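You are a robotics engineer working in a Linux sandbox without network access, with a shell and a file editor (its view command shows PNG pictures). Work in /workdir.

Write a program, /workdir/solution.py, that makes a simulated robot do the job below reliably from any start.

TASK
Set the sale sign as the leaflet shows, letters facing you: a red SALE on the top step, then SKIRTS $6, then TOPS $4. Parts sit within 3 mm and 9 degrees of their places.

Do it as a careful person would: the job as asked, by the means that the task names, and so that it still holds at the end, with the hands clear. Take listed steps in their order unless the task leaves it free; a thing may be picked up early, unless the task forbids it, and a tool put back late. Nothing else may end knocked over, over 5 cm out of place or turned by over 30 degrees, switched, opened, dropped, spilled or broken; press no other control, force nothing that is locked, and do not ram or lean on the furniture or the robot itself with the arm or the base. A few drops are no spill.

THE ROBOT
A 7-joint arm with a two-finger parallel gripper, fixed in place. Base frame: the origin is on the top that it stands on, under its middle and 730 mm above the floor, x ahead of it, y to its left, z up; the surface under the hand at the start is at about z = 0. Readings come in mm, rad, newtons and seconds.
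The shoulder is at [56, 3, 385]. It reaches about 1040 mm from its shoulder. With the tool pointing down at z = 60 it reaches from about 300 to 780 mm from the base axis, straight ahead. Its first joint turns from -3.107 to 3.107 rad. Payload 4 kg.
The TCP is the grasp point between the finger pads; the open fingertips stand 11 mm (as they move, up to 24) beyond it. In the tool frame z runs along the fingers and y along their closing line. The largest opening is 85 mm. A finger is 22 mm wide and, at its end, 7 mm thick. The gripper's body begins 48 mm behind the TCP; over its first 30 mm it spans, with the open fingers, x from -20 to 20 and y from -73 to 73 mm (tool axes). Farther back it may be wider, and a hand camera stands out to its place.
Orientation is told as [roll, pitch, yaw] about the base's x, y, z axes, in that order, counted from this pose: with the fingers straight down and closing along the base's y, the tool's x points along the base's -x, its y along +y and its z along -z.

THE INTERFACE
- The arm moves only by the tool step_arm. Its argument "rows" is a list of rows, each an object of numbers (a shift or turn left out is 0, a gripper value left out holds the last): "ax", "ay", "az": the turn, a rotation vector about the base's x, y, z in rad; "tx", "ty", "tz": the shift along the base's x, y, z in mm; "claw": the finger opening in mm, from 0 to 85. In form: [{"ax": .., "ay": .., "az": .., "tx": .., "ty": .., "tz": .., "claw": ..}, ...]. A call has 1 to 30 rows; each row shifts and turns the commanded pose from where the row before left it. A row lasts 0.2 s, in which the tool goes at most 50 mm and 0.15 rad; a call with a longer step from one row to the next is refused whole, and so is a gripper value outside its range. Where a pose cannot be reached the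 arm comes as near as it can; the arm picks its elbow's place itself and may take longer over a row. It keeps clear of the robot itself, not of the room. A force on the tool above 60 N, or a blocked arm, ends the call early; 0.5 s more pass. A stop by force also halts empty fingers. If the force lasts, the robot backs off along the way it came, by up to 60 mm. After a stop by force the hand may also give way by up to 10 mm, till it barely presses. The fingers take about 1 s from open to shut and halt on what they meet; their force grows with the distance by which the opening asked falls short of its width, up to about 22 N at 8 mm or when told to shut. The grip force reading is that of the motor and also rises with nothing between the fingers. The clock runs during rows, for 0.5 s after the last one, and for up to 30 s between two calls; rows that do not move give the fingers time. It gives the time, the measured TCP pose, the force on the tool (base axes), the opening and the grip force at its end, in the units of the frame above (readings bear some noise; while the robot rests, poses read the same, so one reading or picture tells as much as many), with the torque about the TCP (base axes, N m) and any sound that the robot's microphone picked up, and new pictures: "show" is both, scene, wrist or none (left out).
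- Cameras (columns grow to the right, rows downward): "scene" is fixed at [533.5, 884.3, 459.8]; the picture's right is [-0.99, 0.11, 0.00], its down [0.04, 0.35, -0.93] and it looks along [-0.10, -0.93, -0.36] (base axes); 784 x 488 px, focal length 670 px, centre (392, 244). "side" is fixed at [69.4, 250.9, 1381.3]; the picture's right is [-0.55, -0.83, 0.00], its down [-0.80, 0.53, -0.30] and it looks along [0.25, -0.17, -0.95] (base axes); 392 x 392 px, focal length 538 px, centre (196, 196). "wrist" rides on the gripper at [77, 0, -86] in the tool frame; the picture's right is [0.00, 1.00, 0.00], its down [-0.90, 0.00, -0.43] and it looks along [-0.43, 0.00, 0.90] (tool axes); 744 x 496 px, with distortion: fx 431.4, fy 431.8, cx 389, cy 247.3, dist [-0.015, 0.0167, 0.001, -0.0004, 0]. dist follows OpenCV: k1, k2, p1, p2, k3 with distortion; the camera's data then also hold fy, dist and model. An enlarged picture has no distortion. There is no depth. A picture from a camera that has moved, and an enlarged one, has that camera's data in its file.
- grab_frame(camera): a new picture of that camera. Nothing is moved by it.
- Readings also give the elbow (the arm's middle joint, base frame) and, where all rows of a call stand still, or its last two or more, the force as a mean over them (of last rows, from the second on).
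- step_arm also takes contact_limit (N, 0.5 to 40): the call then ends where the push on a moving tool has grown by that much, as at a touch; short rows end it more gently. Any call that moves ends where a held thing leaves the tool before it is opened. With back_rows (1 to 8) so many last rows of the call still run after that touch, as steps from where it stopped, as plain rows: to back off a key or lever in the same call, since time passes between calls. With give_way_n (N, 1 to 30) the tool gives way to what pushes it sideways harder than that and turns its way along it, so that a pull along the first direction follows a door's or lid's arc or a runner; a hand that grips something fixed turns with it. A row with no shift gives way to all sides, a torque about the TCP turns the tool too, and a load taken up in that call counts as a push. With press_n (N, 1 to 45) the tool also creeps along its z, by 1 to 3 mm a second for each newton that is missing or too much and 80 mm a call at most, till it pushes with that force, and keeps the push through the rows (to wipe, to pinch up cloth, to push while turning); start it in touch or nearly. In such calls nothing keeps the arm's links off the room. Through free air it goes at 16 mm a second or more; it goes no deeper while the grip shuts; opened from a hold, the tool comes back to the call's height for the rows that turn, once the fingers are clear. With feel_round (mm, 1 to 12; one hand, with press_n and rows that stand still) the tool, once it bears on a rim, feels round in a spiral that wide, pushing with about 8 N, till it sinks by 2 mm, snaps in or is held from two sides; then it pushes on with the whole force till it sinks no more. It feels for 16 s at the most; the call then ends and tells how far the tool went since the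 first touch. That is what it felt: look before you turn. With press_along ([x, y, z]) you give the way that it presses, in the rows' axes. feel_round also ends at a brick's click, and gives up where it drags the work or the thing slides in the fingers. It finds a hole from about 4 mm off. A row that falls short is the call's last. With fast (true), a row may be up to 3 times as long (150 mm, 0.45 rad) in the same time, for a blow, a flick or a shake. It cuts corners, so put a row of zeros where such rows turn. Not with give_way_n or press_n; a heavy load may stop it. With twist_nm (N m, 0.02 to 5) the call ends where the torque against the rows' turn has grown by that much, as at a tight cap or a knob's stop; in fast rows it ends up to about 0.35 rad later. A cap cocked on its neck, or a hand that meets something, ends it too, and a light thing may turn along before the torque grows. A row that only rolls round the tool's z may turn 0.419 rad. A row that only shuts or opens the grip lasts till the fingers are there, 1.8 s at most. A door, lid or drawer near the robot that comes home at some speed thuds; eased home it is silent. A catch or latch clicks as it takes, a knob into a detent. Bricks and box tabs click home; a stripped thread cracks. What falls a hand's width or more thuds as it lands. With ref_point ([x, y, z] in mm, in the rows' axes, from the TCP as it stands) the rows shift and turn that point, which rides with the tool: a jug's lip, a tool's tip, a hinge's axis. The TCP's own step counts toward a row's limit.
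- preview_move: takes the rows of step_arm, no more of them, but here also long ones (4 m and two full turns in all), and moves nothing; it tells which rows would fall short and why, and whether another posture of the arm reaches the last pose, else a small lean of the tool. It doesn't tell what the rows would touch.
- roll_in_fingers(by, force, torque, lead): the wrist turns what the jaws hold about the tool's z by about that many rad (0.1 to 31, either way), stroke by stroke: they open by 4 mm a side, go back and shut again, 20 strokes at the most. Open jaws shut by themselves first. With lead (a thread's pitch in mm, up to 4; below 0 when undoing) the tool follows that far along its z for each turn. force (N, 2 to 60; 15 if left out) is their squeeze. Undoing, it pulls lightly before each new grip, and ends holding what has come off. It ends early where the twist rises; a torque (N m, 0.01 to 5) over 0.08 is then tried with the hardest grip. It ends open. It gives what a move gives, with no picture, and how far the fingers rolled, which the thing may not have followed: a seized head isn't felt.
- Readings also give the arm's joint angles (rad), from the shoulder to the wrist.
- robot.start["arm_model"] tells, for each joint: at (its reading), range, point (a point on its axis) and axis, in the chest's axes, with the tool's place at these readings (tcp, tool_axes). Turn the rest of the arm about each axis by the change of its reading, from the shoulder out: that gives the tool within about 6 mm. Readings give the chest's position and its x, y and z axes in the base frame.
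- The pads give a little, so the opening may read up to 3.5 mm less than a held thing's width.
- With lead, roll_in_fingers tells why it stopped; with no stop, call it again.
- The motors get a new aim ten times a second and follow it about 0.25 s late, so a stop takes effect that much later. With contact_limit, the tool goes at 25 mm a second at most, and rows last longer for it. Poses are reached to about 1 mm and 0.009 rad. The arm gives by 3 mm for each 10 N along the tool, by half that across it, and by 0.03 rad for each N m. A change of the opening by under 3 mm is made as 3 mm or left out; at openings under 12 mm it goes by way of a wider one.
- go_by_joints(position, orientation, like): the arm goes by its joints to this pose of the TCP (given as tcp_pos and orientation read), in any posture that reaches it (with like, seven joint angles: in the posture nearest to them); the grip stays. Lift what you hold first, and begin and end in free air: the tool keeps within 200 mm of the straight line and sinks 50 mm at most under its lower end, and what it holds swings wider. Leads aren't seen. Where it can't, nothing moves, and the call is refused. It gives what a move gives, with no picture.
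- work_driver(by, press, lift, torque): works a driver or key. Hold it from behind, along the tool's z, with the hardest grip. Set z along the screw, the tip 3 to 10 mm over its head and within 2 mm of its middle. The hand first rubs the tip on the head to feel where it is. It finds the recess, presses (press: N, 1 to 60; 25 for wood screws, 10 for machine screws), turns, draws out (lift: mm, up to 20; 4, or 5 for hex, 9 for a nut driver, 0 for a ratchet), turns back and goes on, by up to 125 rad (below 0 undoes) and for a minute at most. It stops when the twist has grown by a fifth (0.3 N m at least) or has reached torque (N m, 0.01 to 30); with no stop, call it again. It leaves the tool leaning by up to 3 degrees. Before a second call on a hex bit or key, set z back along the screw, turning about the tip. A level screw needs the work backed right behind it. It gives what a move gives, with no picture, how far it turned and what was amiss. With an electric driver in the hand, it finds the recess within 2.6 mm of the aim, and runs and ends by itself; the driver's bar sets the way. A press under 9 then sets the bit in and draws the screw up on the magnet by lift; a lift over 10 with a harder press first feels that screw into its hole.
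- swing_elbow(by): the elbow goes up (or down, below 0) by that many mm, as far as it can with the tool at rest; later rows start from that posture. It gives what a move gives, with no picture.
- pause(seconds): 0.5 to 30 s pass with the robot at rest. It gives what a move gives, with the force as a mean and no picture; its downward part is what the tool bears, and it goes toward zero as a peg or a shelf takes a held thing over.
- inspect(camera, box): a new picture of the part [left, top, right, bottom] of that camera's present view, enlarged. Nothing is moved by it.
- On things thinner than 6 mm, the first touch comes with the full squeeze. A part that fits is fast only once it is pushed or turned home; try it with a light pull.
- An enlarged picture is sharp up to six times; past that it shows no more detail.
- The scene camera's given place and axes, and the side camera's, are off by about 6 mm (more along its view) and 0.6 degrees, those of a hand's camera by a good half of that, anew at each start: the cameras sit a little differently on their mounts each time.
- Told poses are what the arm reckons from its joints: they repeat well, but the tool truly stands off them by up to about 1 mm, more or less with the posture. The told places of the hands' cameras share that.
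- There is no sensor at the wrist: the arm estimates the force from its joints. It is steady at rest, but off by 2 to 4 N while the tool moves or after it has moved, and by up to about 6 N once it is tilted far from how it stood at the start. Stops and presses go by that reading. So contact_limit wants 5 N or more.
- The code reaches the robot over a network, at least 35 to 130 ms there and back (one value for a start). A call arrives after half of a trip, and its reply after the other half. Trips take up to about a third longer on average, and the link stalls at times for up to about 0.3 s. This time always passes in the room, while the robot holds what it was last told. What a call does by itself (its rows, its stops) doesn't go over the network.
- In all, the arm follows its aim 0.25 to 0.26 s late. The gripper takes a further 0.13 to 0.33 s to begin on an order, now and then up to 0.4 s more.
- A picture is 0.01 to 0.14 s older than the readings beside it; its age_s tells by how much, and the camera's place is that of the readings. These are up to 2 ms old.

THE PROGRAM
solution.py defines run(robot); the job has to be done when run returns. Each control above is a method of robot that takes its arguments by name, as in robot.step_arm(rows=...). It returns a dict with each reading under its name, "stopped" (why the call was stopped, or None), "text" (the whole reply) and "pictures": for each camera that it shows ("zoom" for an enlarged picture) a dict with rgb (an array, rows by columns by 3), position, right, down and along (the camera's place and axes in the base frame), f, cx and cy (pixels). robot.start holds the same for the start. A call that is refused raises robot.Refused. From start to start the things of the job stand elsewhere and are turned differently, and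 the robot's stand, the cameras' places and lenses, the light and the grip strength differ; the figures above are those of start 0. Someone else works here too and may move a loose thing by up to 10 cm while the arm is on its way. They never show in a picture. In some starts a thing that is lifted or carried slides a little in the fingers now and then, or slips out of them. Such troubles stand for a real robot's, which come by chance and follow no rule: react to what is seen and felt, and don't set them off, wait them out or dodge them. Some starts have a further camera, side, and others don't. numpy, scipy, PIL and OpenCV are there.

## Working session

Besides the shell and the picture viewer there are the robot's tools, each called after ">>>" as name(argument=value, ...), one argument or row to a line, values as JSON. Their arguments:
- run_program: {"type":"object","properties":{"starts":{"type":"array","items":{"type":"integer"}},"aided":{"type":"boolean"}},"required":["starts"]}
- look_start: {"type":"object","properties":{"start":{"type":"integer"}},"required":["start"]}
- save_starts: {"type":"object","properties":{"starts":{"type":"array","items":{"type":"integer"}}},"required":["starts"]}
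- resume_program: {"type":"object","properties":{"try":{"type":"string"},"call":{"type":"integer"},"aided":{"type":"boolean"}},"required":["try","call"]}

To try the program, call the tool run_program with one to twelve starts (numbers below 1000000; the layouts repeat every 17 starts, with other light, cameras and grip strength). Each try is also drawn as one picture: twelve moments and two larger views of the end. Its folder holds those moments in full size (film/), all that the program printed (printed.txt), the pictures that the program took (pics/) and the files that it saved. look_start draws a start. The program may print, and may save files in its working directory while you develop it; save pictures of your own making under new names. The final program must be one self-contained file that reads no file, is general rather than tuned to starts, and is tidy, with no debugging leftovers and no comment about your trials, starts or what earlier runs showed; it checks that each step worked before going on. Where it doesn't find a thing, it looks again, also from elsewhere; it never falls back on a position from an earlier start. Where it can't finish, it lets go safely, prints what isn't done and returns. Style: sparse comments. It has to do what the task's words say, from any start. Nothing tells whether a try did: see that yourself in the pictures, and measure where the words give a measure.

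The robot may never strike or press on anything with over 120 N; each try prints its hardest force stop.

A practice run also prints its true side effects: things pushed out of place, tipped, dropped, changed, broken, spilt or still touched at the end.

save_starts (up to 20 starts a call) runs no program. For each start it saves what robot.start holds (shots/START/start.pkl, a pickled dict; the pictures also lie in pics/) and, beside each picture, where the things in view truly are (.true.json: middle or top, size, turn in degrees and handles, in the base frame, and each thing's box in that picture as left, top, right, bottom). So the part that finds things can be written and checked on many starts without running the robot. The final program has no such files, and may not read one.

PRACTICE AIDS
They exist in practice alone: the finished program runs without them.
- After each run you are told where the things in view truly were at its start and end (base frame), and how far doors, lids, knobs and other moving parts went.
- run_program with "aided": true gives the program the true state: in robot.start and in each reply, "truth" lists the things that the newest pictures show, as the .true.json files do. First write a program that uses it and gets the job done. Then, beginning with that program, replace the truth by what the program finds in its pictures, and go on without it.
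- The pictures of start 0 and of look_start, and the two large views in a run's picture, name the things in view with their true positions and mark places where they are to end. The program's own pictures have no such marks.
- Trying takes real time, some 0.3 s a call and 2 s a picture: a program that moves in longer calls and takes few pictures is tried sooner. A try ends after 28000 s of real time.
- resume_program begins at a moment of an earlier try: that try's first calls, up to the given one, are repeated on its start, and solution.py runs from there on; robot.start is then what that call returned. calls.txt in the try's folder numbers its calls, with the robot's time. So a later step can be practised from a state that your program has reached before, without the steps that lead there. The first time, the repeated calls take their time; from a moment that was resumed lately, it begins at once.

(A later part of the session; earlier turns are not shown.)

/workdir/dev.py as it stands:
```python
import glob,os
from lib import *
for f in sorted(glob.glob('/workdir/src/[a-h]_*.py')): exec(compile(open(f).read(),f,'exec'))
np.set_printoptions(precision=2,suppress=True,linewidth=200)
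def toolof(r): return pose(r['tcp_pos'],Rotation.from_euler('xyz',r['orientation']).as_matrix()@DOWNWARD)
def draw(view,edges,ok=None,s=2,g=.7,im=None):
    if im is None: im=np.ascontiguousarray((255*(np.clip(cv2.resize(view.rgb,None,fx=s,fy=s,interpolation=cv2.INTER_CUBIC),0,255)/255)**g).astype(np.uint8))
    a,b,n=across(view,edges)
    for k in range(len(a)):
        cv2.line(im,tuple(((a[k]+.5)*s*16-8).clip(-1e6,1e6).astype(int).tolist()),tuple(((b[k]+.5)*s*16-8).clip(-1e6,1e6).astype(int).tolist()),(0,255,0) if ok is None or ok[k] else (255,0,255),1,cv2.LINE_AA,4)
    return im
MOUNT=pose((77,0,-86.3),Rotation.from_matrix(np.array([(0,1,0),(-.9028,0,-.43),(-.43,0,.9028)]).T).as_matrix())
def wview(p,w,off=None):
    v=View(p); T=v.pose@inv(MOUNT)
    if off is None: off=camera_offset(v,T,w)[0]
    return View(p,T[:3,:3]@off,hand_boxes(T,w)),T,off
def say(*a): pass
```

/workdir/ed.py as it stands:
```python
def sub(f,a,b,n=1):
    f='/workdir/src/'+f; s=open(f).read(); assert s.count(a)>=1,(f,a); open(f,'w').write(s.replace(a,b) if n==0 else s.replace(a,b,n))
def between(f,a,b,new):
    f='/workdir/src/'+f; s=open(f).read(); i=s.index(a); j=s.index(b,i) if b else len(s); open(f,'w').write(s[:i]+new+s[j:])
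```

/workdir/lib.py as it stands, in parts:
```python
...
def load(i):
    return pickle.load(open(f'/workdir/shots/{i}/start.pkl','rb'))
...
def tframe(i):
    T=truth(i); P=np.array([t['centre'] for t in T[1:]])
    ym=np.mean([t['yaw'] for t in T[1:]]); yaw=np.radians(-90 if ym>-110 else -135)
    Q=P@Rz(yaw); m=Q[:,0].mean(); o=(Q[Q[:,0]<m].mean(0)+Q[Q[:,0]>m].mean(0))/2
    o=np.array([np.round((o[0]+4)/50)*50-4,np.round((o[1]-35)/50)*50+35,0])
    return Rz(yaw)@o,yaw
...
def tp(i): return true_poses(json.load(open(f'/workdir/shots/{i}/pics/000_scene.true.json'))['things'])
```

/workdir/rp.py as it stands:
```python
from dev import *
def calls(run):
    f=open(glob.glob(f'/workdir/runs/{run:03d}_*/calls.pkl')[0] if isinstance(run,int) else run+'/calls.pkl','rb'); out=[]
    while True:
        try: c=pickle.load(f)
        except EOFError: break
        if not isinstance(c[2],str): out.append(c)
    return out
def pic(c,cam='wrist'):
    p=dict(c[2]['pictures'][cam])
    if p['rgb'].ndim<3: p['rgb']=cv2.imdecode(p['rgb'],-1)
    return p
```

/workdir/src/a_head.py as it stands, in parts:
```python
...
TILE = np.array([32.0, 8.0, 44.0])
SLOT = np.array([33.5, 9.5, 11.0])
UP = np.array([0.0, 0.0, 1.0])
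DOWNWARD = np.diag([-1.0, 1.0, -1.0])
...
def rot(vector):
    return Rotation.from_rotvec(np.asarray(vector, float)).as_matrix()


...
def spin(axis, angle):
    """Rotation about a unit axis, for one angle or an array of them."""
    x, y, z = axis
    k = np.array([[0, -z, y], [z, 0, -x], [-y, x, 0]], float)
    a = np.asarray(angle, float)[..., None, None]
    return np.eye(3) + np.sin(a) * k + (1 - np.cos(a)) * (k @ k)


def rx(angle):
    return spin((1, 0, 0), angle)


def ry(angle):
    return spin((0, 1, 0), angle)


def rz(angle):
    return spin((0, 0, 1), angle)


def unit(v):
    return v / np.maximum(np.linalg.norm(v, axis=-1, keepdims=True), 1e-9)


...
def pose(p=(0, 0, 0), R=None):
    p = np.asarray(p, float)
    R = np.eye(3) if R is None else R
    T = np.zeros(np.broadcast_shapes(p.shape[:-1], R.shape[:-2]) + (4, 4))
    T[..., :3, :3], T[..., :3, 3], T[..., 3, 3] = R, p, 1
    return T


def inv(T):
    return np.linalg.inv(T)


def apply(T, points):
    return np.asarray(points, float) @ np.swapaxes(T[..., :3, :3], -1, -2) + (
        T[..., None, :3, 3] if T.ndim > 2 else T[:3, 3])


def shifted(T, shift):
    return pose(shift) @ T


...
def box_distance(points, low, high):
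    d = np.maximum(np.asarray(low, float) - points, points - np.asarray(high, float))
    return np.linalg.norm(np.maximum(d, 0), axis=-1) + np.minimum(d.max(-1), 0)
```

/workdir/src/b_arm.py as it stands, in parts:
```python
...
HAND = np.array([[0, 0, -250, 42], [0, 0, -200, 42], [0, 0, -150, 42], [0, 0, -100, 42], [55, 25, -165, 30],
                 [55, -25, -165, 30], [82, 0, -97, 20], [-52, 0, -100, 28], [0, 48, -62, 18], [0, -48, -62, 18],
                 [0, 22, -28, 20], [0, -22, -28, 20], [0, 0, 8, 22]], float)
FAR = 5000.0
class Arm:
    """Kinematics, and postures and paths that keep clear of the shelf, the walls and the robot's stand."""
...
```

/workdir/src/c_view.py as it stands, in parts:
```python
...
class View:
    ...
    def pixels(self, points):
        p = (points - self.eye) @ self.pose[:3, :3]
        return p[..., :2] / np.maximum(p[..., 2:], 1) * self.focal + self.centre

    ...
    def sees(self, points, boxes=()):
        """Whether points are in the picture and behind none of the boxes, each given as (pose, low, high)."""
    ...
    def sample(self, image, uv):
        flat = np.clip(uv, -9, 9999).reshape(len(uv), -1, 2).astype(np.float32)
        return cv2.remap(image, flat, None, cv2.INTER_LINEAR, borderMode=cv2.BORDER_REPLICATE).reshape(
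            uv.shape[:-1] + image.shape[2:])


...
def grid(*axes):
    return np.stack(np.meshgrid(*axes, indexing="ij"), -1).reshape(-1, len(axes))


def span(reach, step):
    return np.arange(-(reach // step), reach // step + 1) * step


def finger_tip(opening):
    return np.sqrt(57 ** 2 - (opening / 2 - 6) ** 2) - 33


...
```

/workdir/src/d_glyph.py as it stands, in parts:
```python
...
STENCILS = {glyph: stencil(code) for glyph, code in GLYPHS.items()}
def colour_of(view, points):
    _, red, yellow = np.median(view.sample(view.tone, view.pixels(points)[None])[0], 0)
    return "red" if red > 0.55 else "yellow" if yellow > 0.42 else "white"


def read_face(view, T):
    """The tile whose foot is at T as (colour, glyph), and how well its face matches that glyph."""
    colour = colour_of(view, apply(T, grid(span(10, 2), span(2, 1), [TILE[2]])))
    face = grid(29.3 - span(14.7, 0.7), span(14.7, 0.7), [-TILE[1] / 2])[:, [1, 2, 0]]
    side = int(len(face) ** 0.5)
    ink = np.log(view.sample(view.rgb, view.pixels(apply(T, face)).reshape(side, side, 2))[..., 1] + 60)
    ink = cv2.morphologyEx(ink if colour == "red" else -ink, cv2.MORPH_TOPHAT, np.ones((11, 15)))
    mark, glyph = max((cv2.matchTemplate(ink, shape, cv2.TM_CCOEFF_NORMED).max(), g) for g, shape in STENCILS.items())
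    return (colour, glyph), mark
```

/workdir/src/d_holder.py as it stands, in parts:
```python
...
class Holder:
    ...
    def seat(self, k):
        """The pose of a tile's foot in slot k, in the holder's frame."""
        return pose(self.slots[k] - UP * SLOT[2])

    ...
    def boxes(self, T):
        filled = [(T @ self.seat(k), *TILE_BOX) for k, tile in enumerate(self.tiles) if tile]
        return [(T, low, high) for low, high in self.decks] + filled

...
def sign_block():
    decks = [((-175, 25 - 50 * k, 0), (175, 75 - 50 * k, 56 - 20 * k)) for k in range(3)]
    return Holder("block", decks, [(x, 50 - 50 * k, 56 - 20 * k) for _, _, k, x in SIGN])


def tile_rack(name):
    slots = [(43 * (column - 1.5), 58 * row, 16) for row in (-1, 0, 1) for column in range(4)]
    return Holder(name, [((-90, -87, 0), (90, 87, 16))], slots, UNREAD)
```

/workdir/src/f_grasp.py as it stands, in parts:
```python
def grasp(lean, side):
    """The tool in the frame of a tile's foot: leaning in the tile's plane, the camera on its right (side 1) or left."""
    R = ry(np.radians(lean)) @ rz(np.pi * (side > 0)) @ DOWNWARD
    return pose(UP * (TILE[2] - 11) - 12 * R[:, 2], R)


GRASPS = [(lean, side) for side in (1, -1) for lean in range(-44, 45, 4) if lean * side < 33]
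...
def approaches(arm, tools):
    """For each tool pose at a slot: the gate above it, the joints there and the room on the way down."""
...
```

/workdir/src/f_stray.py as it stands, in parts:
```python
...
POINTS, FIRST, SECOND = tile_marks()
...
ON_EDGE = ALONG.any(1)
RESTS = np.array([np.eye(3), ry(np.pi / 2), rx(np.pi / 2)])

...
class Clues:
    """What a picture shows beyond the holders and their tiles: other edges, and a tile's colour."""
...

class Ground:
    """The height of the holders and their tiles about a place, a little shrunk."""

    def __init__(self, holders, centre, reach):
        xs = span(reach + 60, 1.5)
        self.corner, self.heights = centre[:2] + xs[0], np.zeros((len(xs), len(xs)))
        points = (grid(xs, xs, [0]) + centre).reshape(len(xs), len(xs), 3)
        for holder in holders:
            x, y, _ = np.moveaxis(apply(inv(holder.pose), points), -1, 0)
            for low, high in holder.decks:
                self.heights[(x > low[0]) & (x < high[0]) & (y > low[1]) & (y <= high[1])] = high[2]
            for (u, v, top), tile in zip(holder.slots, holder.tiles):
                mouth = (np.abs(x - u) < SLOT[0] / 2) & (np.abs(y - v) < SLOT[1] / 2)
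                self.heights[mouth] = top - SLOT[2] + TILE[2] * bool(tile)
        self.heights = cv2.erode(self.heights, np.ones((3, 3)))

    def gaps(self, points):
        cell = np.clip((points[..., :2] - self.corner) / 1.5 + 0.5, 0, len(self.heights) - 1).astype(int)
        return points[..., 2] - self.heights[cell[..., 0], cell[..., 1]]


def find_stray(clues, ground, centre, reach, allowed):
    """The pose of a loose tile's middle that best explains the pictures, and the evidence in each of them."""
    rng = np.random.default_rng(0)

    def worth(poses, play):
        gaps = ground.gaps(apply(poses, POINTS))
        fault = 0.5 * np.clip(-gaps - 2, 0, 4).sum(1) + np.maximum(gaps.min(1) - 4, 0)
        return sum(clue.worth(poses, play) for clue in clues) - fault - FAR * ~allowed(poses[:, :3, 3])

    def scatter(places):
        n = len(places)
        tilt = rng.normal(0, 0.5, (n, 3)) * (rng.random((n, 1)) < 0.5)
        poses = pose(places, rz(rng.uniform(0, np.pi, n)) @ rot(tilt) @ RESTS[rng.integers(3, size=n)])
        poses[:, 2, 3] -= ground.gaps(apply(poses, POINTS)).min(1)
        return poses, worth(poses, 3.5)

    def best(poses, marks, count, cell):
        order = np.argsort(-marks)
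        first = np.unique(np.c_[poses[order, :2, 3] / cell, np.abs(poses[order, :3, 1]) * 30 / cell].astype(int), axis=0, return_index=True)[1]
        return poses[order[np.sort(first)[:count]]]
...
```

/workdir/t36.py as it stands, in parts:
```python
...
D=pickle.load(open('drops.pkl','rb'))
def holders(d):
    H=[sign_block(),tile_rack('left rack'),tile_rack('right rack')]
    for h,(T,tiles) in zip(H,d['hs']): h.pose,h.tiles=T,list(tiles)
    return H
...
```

View /workdir/v/a.png

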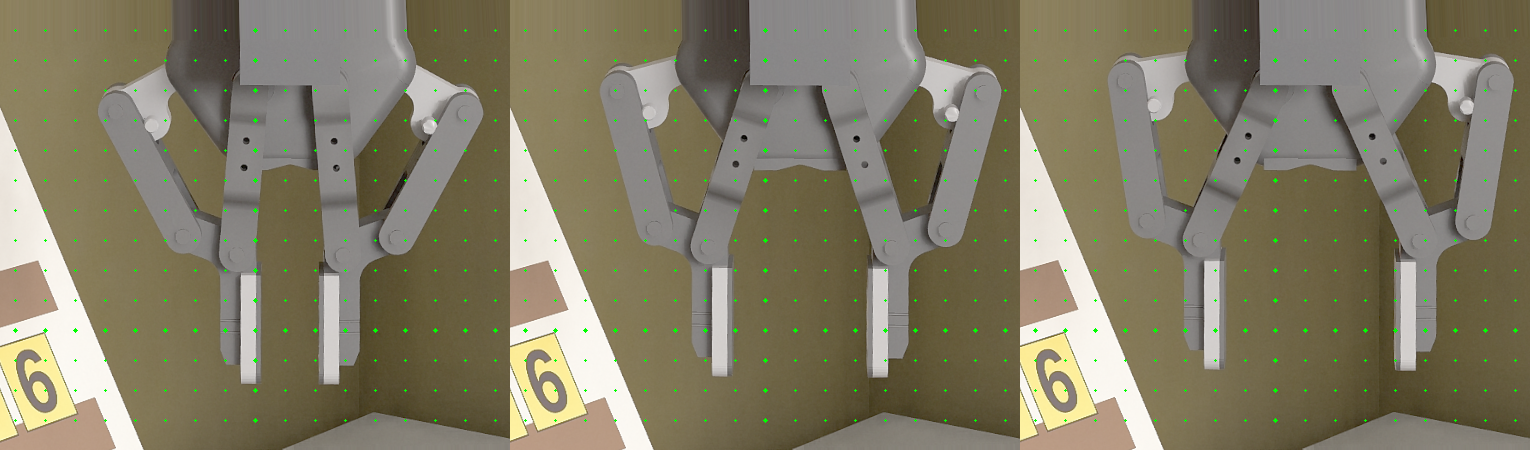

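```bash
cd /workdir && python - <<'E'
from ed import *
between('f_stray.py','class Ground:',None,'''class Ground:
    """The height of the holders and their tiles over the bench, in cells of 1 mm."""

    def __init__(self, holders):
        heights = np.zeros((2000, 2000), np.uint8)
        for holder in holders:
            hollows = [(holder.pose @ holder.seat(k), SLOT * (-0.5, -0.5, 0), SLOT * (0.5, 0.5, 0))
                       for k, tile in enumerate(holder.tiles) if not tile]
            for T, low, high in holder.boxes(holder.pose) + hollows:
                top = apply(T, grid(*zip(low, high))[[1, 3, 7, 5]])
                cv2.fillConvexPoly(heights, np.int32(16 * (top[:, 1::-1] + 1000)), top[0, 2], shift=4)
        self.maps = {grow: cv2.dilate(heights, cv2.getStructuringElement(cv2.MORPH_ELLIPSE, (2 * grow + 1,) * 2))
                     for grow in (1, 4, 12)}
        self.maps[-2] = cv2.erode(heights, np.ones((5, 5)))

    def gaps(self, points, grow):
        cell = np.clip(points[..., :2] + 1000.5, 0, 1999).astype(int)
        return points[..., 2] - self.maps[grow][cell[..., 0], cell[..., 1]]


def find_stray(clues, ground, bench, centre, reach):
    """The pose of a loose tile's middle that best explains the pictures, and the evidence in each of them."""
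    rng = np.random.default_rng(len(clues))

    def worth(poses, play):
        gaps = ground.gaps(apply(poses, POINTS), -2)
        _, y, z = apply(inv(bench), poses[:, :3, 3]).T
        fault = 0.5 * np.clip(-gaps - 2, 0, 4).sum(1) + np.maximum(gaps.min(1) - 4, 0) + FAR * (y > 160 + 0.3 * z)
        return sum(clue.worth(poses, play) for clue in clues) - fault

    def scatter(seeds, spread, n=5000):
        tilt = rng.normal(0, 0.5, (n, 3)) * (rng.random((n, 1)) < 0.5)
        poses = pose(rng.choice(seeds[:, :3, 3], n) + rng.uniform(-spread, spread, (n, 3)),
                     rz(rng.uniform(0, np.pi, n)) @ rot(tilt) @ rng.choice(RESTS, n))
        poses[:, 2, 3] -= ground.gaps(apply(poses, POINTS), -2).min(1)
        return poses, worth(poses, 3.5)

    def best(poses, marks, count, cell):
        poses = poses[np.argsort(-marks)]
        kinds = np.c_[poses[:, :2, 3], 30 * np.abs(poses[:, :3, 1])] // cell
        return poses[np.sort(np.unique(kinds, axis=0, return_index=True)[1])[:count]]

    poses = pose(centre[None])
    for spread, count, cell in ((reach, 60, 20), (15, 60, 20), (8, 1500, 3)):
        poses = best(*map(np.concatenate, zip(*[scatter(poses, spread) for _ in range(12)])), count, cell)
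    for play, rounds, count in ((3, 15, 500), (2, 30, 150), (1.2, 60, 40), (0.7, 120, 1)):
        marks = worth(poses, play)
        for _ in range(rounds):
            step = rng.normal(0, play, (len(poses), 6)) * rng.integers(0, 2, (len(poses), 6)) * rng.uniform(0.3, 1.5)
            moved = poses @ pose(step[:, :3], rot(step[:, 3:] / 15))
            new = worth(moved, play)
            poses[new > marks], marks = moved[new > marks], np.maximum(new, marks)
        poses = best(poses, marks, count, 3)
    return poses[0], [clue.worth(poses, 0.7)[0] for clue in clues]


def at_rest(T, ground):
    """A tile's pose, set level on its support if it is nearly so."""
    up = T[:3, np.abs(T[2, :3]).argmax()]
    turn = np.cross(up * np.sign(up[2]), UP)
    level = pose(T[:3, 3], rot(turn) @ T[:3, :3])
    gap = ground.gaps(apply(level, POINTS), -2).min()
    return shifted(level, -gap * UP) if np.linalg.norm(turn) < 0.09 and abs(gap) < 4 else T


def right_way(T, tile, clues):
    """Of the four poses that a plain box has at T, the one that fits the glyph, and whether that was seen."""
    readings = []
    for flip in ((1, 1, 1), (-1, 1, -1), (1, -1, -1), (-1, -1, 1)):
        turned = T @ pose(R=np.diag(flip))
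        face = apply(turned, grid(span(10, 5), [-TILE[1] / 2 - 1], span(10, 5) + 7))
        marks = [read_face(clue.view, turned @ FOOT, tile)[1] for clue in clues
                 if unit(face[0] - clue.view.eye) @ turned[:3, 1] > 0.3 and clue.view.sees(face, clue.boxes).mean() > 0.7]
        mark = max(marks, default=0.6)
        readings.append((mark + 0.01 * turned[2, 2], turned))
    mark, T = max(readings, key=lambda reading: reading[0])
    return T, mark > 0.7


def finger_points(opening):
    points = np.vstack([grid(span(11, 5.5), (0, 7), np.linspace(-37, 0, 7)),
                        grid(span(8, 8), [13.5], np.linspace(-43, -6.5, 7)),
                        grid(span(14, 7), span(16, 8) + 16, (-55, -42)),
                        grid(span(20, 10), span(20, 10) + 22, (-75, -60))]) + (0, opening / 2, finger_tip(opening))
    return np.vstack([points, points * (1, -1, 1)])


BODY = (HAND[2:10, None, :3] + HAND[2:10, None, 3:] * unit(grid(*[(-1, 0, 1)] * 3))).reshape(-1, 3)


def way_up(tools):
    """The steepest direction that lies between the fingers."""
    across = tools[..., :3, 1]
    return unit(UP - across[..., 2:] * across)


def tightness(ground, tools, width):
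    """0 where the fingers have ample room to come down and shut on that width, 1 where scant, FAR where none."""
    fingers = np.vstack([finger_points(width), finger_points(width + PLAY)])
    points = apply(tools, fingers)
    points = np.concatenate([points + rise * way_up(tools)[:, None] for rise in (0, 15, 30)], 1)
    clear = (ground.gaps(points, 1).min(1) > 1.2) & (ground.gaps(apply(tools, BODY), 12).min(1) > 5)
    return np.where(clear & (tools[:, 2, 2] < -0.68), ground.gaps(points, 4).min(1) < 1.2, FAR)


def regrips(T, ground):
    """Ways to take up a loose tile and set it down nearer to upright, best first: (tool on the tile, width, rest)."""
    ways = []
    for a, b, c in ((0, 1, 2), (1, 2, 0), (2, 0, 1)):
        A, B, C = np.eye(3)[[a, b, c]]
        turn, u, v = grid(np.radians(range(0, 360, 15)), *[span(TILE[k] / 2 + 8, 1 if k == 1 else 4) for k in (b, c)]).T
        tips = pose(u[:, None] * B + v[:, None] * C, spin(A, turn) @ np.array([C, A, B]).T)
        tips = tips[(T @ tips)[:, 2, 2] < -0.68]
        area = 4 * np.all(np.abs(apply(tips, grid(span(10, 2), [0], range(-1, -30, -2)))) < TILE / 2, -1).sum(1)
        holds, area = tips[area > 40] @ pose(-finger_tip(TILE[a]) * UP), area[area > 40]
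        for holds in (holds, holds @ pose(R=rz(np.pi))) if len(holds) else ():
            tools = T @ holds
            cost = (30 * tightness(ground, tools, TILE[a]) + 40 * (1 + tools[:, 2, 2]) - 0.15 * np.minimum(area, 200)
                    + 0.5 * np.abs(apply(inv(holds), np.zeros((1, 3)))[:, 0, 0]))
            for rest, to_go in zip(SIDES, (0, 1, 1, 1, 1, 2)):
                lying = pose(UP * np.abs(rest[2] @ TILE) / 2, rest) @ holds
                clear = (apply(lying, finger_points(TILE[a]))[..., 2].min(1) > 1) & (apply(lying, BODY)[..., 2].min(1) > 5)
                total = cost + 100 * to_go + 40 * (1 + lying[:, 2, 2]) + FAR * (~clear | (lying[:, 2, 2] > -0.68))
                for lean in np.unique(lying[total < FAR / 2, 2, 0].round(2)):
                    k = np.argmin(total + FAR * (lying[:, 2, 0].round(2) != lean))
                    ways.append((total[k], holds[k], TILE[a], rest))
    return sorted(ways, key=lambda way: way[0])
''')
sub('f_stray.py','RESTS = np.array([np.eye(3), ry(np.pi / 2), rx(np.pi / 2)])','''SIDES = rot(np.pi / 2 * np.array([(0, 0, 0), (0, 1, 0), (1, 0, 0), (0, -1, 0), (-1, 0, 0), (0, 2, 0)]))
FOOT = pose(-UP * TILE[2] / 2)
PLAY = 10.0''')
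sub('f_stray.py','rng.choice(RESTS, n)','rng.choice(SIDES[:3], n)')
between('d_glyph.py','def read_face',None,'''def read_face(view, T, tile=None):
    """The tile whose foot is at T as (colour, glyph), and how well its face matches that, or the given tile."""
    colour = tile[0] if tile else colour_of(view, apply(T, grid(span(10, 2), span(2, 1), [TILE[2]])))
    face = grid(29.3 - span(14.7, 0.7), span(14.7, 0.7), [-TILE[1] / 2])[:, [1, 2, 0]]
    side = int(len(face) ** 0.5)
    ink = np.log(view.sample(view.rgb, view.pixels(apply(T, face)).reshape(side, side, 2))[..., 1] + 60)
    ink = cv2.morphologyEx(ink if colour == "red" else -ink, cv2.MORPH_TOPHAT, np.ones((11, 15)))
    mark, glyph = max((cv2.matchTemplate(ink, STENCILS[g], cv2.TM_CCOEFF_NORMED).max(), g)
                      for g in (tile[1] if tile else STENCILS))
    return (colour, glyph), mark
''')
E
cat > t38.py <<'E'
from rp import *
import time,sys
from multiprocessing import Pool
from t36 import holders,D
def one(i):
    d=D[i]; H=holders(d)
    views=[wview(p,24,d['off'])[0] for p in d['pics']]
    clues=[Clues(v,H,d['load'][0]) for v in views]; t0=time.time(); G=Ground(H); t1=time.time()
    c=d['tool'][:3,3]*(1,1,0)
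    if d['truth']: T,W=find_stray(clues,G,d['bench'],np.array(d['truth']['centre'],float),20)
    else: T,W=find_stray(clues,G,d['bench'],c,100)
    T=at_rest(T,G); T,known=right_way(T,d['load'],clues); t2=time.time()
    ways=regrips(T,G); t3=time.time()
    f=open(d['run']+'/calls.pkl','rb'); arm=Arm(pickle.load(f)[2]); arm.bench=d['bench']
    std=T@FOOT@np.array([grasp(*g) for g in GRASPS]); tight=tightness(G,std,8)
    s=''
    if ways:
        room=approaches(arm,np.array([T@w[1] for w in ways]))[2]
        ok=np.flatnonzero(room>3)
        if len(ok): w=ways[ok[0]]; s='cost %.0f w%d tilt %.0f rest %s nok %d'%(w[0],w[2],np.degrees(np.arccos(-(T@w[1])[2,2])),w[3][2].round(),len(ok))
    print(i,d['load'],'%.1f %.1f'%(t1-t0,t3-t2),'%.0f'%sum(W),T[2,:3].round(1),'z%.0f'%T[2,3],known,'std',(tight<9).sum(),'ways',len(ways),s,flush=True)
    return T
if __name__=='__main__':
    with Pool(2) as p: Ts=p.map(one,eval(sys.argv[1]),1)
    pickle.dump(Ts,open('found.pkl','wb'))
E
OMP_NUM_THREADS=1 OPENBLAS_NUM_THREADS=1 python t38.py "range(44)" | sort -n
```

```text
0 ('red', 'L') 0.0 0.8 24 [0. 1. 0.] z20 False std 0 ways 10 cost 80 w32 tilt 0 rest [0. 1. 0.] nok 8
1 ('white', 'S') 0.0 0.9 29 [-0. -1.  0.] z4 True std 0 ways 20 cost 80 w32 tilt 0 rest [-0. -1.  0.] nok 20
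2 ('white', 'K') 0.0 0.9 13 [0. 0. 1.] z22 True std 22 ways 14 cost -30 w8 tilt 0 rest [0. 0. 1.] nok 14
3 ('white', 'O') 0.0 0.8 15 [-0.  0.  1.] z58 False std 0 ways 32 cost -22 w32 tilt 0 rest [0. 0. 1.] nok 20
4 ('white', 'S') 0.0 0.9 6 [ 0.2 -0.2  1. ] z22 False std 38 ways 25 
5 ('red', 'L') 0.0 0.9 31 [0. 0. 1.] z78 True std 40 ways 32 cost -30 w32 tilt 0 rest [0. 0. 1.] nok 17
6 ('white', 'K') 0.0 0.8 18 [-0.  1.  0.] z20 False std 0 ways 18 cost 80 w32 tilt 0 rest [0. 1. 0.] nok 18
7 ('white', 'R') 0.0 0.9 22 [-0. -1.  0.] z20 True std 0 ways 10 cost 80 w44 tilt 0 rest [-0. -1.  0.] nok 9
8 ('white', 'T') 0.0 0.8 6 [0.1 0.3 0.9] z62 False std 0 ways 26 cost -18 w8 tilt 19 rest [0. 0. 1.] nok 23
9 ('white', 'S') 0.0 0.7 28 [-1. -0.  0.] z72 True std 0 ways 30 cost 73 w44 tilt 0 rest [-1.  0.  0.] nok 24
10 ('yellow', '$') 0.0 0.6 14 [0.9 0.  0.4] z50 False std 1 ways 26 cost -16 w8 tilt 39 rest [0. 0. 1.] nok 17
11 ('yellow', '6') 0.0 0.8 20 [ 1. -0.  0.] z32 False std 0 ways 29 cost 9 w8 tilt 45 rest [0. 0. 1.] nok 19
12 ('white', 'P') 0.0 0.8 18 [ 1. -0.  0.] z72 False std 0 ways 30 cost 73 w44 tilt 0 rest [1. 0. 0.] nok 26
13 ('white', 'S') 0.0 0.8 15 [-1. -0.  0.] z72 True std 0 ways 30 cost 73 w44 tilt 0 rest [-1.  0.  0.] nok 26
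14 ('yellow', '4') 0.0 0.9 20 [-0.  0.  1.] z38 False std 19 ways 32 cost -30 w8 tilt 0 rest [0. 0. 1.] nok 25
15 ('red', 'S') 0.0 0.9 21 [0. 1. 0.] z20 False std 0 ways 18 cost 94 w32 tilt 0 rest [0. 1. 0.] nok 11
16 ('red', 'E') 0.0 0.9 15 [-0.  0.  1.] z78 False std 40 ways 32 cost -30 w32 tilt 0 rest [0. 0. 1.] nok 18
17 ('white', 'S') 0.0 0.7 16 [ 1. -0.  0.] z16 False std 0 ways 29 cost 70 w8 tilt 0 rest [1. 0. 0.] nok 18
18 ('white', 'T') 0.0 0.9 23 [ 0. -1.  0.] z40 True std 0 ways 22 cost 80 w32 tilt 0 rest [-0. -1.  0.] nok 17
19 ('white', 'S') 0.0 0.9 28 [0. 1. 0.] z20 False std 0 ways 19 cost 80 w32 tilt 0 rest [0. 1. 0.] nok 14
20 ('yellow', '6') 0.0 0.8 25 [ 0.3 -1.  -0. ] z44 True std 0 ways 12 cost 89 w44 tilt 16 rest [-0. -1.  0.] nok 8
21 ('white', 'S') 0.0 0.7 18 [-1. -0.  0.] z32 False std 0 ways 30 cost 70 w8 tilt 0 rest [-1.  0.  0.] nok 19
22 ('yellow', '4') 0.0 0.7 23 [-0.3 -0.9  0. ] z28 True std 0 ways 8 cost 82 w32 tilt 19 rest [-0. -1.  0.] nok 6
23 ('white', 'I') 0.0 0.8 16 [0. 0. 1.] z58 False std 39 ways 32 cost -30 w32 tilt 2 rest [0. 0. 1.] nok 24
24 ('white', 'R') 0.0 0.8 15 [0.  1.  0.1] z41 False std 0 ways 17 cost 78 w32 tilt 7 rest [0. 1. 0.] nok 15
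25 ('white', 'S') 0.0 0.7 16 [ 1. -0.  0.] z72 False std 0 ways 28 cost 74 w44 tilt 0 rest [1. 0. 0.] nok 18
26 ('white', 'P') 0.0 0.7 10 [-1.   0.1  0.1] z17 False std 0 ways 24 cost 71 w8 tilt 9 rest [-1.  0.  0.] nok 15
27 ('yellow', '4') 0.0 0.6 13 [-0.9 -0.   0.4] z27 False std 0 ways 14 cost -16 w8 tilt 21 rest [0. 0. 1.] nok 12
28 ('red', 'S') 0.0 1.0 16 [0. 0. 1.] z38 False std 0 ways 32 cost -27 w32 tilt 15 rest [0. 0. 1.] nok 18
29 ('white', 'S') 0.0 0.8 10 [-0. -0.  1.] z27 True std 39 ways 18 cost -30 w8 tilt 0 rest [0. 0. 1.] nok 14
30 ('white', 'K') 0.0 0.9 14 [-0.3 -0.1  1. ] z31 True std 31 ways 16 cost -29 w8 tilt 16 rest [0. 0. 1.] nok 8
31 ('white', 'S') 0.0 0.7 14 [ 1. -0.  0.] z72 False std 0 ways 32 cost -7 w8 tilt 45 rest [0. 0. 1.] nok 28
32 ('yellow', '6') 0.0 0.8 18 [-0.  1.  0.] z4 False std 0 ways 8 cost 80 w44 tilt 0 rest [0. 1. 0.] nok 7
33 ('white', 'P') 0.0 0.8 31 [ 0. -1. -0.] z4 True std 0 ways 8 cost 80 w32 tilt 0 rest [-0. -1.  0.] nok 1
34 ('white', 'S') 0.1 1.1 10 [ 0. -0.  1.] z38 True std 0 ways 32 cost -26 w32 tilt 0 rest [0. 0. 1.] nok 24
35 ('yellow', '4') 0.0 0.7 26 [ 1. -0.  0.] z32 False std 0 ways 32 cost -7 w8 tilt 45 rest [0. 0. 1.] nok 16
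36 ('red', 'S') 0.0 0.8 20 [-1. -0.  0.] z72 False std 0 ways 32 cost -7 w8 tilt 45 rest [0. 0. 1.] nok 27
37 ('red', 'A') 0.0 1.0 17 [-0.  0.  1.] z58 False std 0 ways 32 cost -30 w8 tilt 0 rest [0. 0. 1.] nok 20
38 ('white', 'T') 0.0 1.0 10 [-0.3  0.   1. ] z32 True std 32 ways 27 cost -29 w8 tilt 2 rest [0. 0. 1.] nok 23
39 ('white', 'S') 0.0 0.9 29 [-0. -1.  0.] z40 True std 0 ways 20 cost 80 w32 tilt 0 rest [-0. -1.  0.] nok 16
40 ('yellow', '$') 0.0 0.7 19 [-0.7 -0.   0.7] z31 False std 21 ways 22 cost -23 w8 tilt 29 rest [0. 0. 1.] nok 20
41 ('yellow', '6') 0.0 1.1 11 [-0. -0.  1.] z78 False std 40 ways 32 cost -30 w32 tilt 0 rest [0. 0. 1.] nok 29
42 ('white', 'T') 0.0 0.9 20 [-0.1 -1.   0. ] z61 True std 0 ways 14 cost 106 w44 tilt 18 rest [-0. -1.  0.] nok 11
43 ('white', 'S') 0.0 0.8 21 [-0. -1.  0.] z40 True std 0 ways 20 cost 80 w32 tilt 0 rest [-0. -1.  0.] nok 16
```

```bash
cd /workdir && python - <<'E'
from ed import *
sub('f_stray.py','holds, area = tips[area > 40] @ pose(-finger_tip(TILE[a]) * UP), area[area > 40]','holds, area = tips[area > 30] @ pose(-finger_tip(TILE[a]) * UP), area[area > 30]')
sub('f_stray.py','+ 0.5 * np.abs(apply(inv(holds), np.zeros((1, 3)))[:, 0, 0]))','+ 0.5 * np.abs(inv(holds)[:, 0, 3]) + 0.1 * TILE[a])')
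E
cat > t39.py <<'E'
from dev import *
for i in (0,1,2,3,5,8,11,14):
    s=load(i); arm=Arm(s); o,yaw=tframe(i); arm.bench=pose(o,rz(yaw))
    H=[sign_block(),tile_rack('a'),tile_rack('b')]
    for h,T in zip(H,tp(i)): h.pose=T
    spots=apply(arm.bench,grid(range(-400,1,25),range(-350,-129,25),[0]))
    clear=np.min([box_distance(apply(inv(h.pose),spots),h.low,h.high) for h in H],0)
    r=np.linalg.norm((spots-arm.shoulder)[:,:2],axis=1)
    k=np.argmin(np.abs(r-480)/3-np.minimum(clear,160)); spot=spots[k]
    out=unit((spot-arm.shoulder)*(1,1,0)); a0=np.arctan2(out[1],out[0])
    line_=''
    for side in (0,np.pi):
        tools=pose(spot+(0,0,28),rz(a0+np.radians(np.arange(0,360,30)))@ry(np.pi/4)@rz(side)@DOWNWARD)
        line_+=str(np.clip(approaches(arm,tools)[2],-9,99).astype(int))
    print(i,apply(inv(arm.bench),spot)[:2].round(),int(r[k]),int(clear[k]),line_)
G=Ground(H)
for rest in SIDES:
    T=pose(spot+UP*abs(rest[2]@TILE)/2,rest)
    w=regrips(T,G)[0]; print(rest[2].round(),'->',w[3][2].round(),'cost %.0f'%w[0],w[2],(T@w[1])[2,:].round(2),'tip',apply(w[1],(0,0,finger_tip(w[2]))))
E
python t39.py
```

```text
0 [-200. -350.] 474 246 [-9 25 25 25 25 -9 25 25 25 25 25 25][-9 25 25 25 25 25 25 25 25 25 25 25]
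1 [-225. -350.] 490 151 [-9 -9 25 25 25 -9 25 25 25 25 25 -9][-9 -9 25 25 25 25 25 25 25 25 25 -9]
2 [-325. -300.] 479 210 [-9  4 -9  4 25 25 -9 -5 22 25 25 25][-9  4 -9  4 25 25 -9 25 22 25 25 25]
3 [-375. -300.] 486 213 [-9 -9 25 25 25 -9 25 25 25 25 25 -9][-9 -9 25 25 25 25 25 25 25 25 25 -9]
5 [-325. -300.] 479 223 [-9  4 -9  4 25 25 -9 -5 22 25 25 25][-9  4 -9  4 25 25 -9 25 22 23 25 25]
8 [-375. -300.] 486 222 [-9 -9 25 25 25 -9 25 25 25 25 25 -9][-9 -9 25 25 25 25 25 25 25 25 25 -9]
11 [-275. -300.] 486 207 [-9 -9 25 25 25 -9 25 25 25 25 25 -9][-9 -9 25 25 25 25 25 25 25 25 25 -9]
14 [-325. -300.] 479 220 [-9  4 -9  4 25 25 -9 -5 22 23 25 25][-9  4 -9  4 25 25 -9 25 22 23 25 25]
[0. 0. 1.] -> [0. 0. 1.] cost -29 8.0 [-0.    0.   -1.   25.96] tip [  0.   0. -20.]
[-1.  0.  0.] -> [0. 0. 1.] cost -6 8.0 [ 0.71  0.   -0.71 32.95] tip [0. 0. 0.]
[0. 1. 0.] -> [0. 0. 1.] cost 21 32.0 [ 0.71  0.   -0.71 25.35] tip [0. 5. 4.]
[1. 0. 0.] -> [0. 0. 1.] cost -6 8.0 [-0.71  0.   -0.71 28.95] tip [-4.  0. -4.]
[-0. -1.  0.] -> [0. 0. 1.] cost 21 32.0 [-0.71  0.   -0.71 25.35] tip [ 0. -5.  4.]
[-0.  0. -1.] -> [-1.  0.  0.] cost 94 8.0 [ 0.71  0.   -0.71 46.95] tip [-8.  0. -8.]
```

```bash
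cd /workdir && grep -h " offset " runs/01[15]_*/log.txt | awk '{print $NF}' | sort -n | tr '\n' ' '; echo; grep -h "  check" runs/01[15]_*/log.txt | awk '{print $5,$6}' | sort | uniq -c | sort -k2,2n -k3,3nr | head -24 | tr '\n' ';'; echo; grep -h "  check" runs/01[15]_*/log.txt | awk '{print $4}' | sort -n | head -8 | tr '\n' ' '; echo; grep -h " proof" runs/011_*/log.txt | awk '{print $NF}' | sort -n | head -20 | tr '\n' ' '; for f in runs/011_*/calls.txt; do tail -2 $f | head -1 | cut -c1-110; done; grep -h "True \[" runs/015_*/log.txt | grep track | awk -F'] ' '{print $2}' | cut -c1-4 | sort -n | head -20 | tr '\n' ' '; echo; grep -h "False \[" runs/015_*/log.txt | grep track | awk -F'] ' '{print $2}' | cut -c1-4 | sort -n | head -20 | tr '\n' ' '
```

```text
0.84 0.86 0.86 0.86 0.86 0.86 0.86 0.86 0.86 0.86 0.89 0.89 0.89 0.89 0.91 0.91 0.91 0.93 
      1 0.83 0.42;      2 0.83 0.33;      1 0.83 0.25;      1 0.83 0.17;      1 1.00 0.92;     15 1.00 0.83;     22 1.00 0.75;     30 1.00 0.67;     90 1.00 0.58;     58 1.00 0.50;     18 1.00 0.42;     16 1.00 0.33;     10 1.00 0.25;      4 1.00 0.17;
0.59 0.61 0.69 0.71 0.72 0.72 0.72 0.73 
0.62 0.75 0.91 0.91 0.92 0.92 0.92 0.92 0.92 0.92 0.92 0.92 0.92 0.92 0.93 0.93 0.93 0.93 0.93 0.93 343 536.4 s go_by_joints
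330 582.6 s go_by_joints
337 491.3 s go_by_joints
293 450.7 s go_by_joints
293 468.0 s go_by_joints
296 450.8 s go_by_joints
341 464.6 s step_arm
302 468.7 s go_by_joints
333 545.0 s go_by_joints
300 464.4 s go_by_joints
289 436.4 s go_by_joints
321 518.2 s go_by_joints
0.12 0.15 0.43 0.43 0.45 0.50 0.52 0.54 0.55 0.56 0.61 0.62 0.62 0.62 0.64 0.64 0.64 0.64 0.64 0.64 
0.04 0.11 0.73 0.73 0.73 0.73 0.74 0.75 0.76 0.77 0.77 0.79 0.79 0.81 0.81 0.82 0.82 0.82 0.83 0.84 
```

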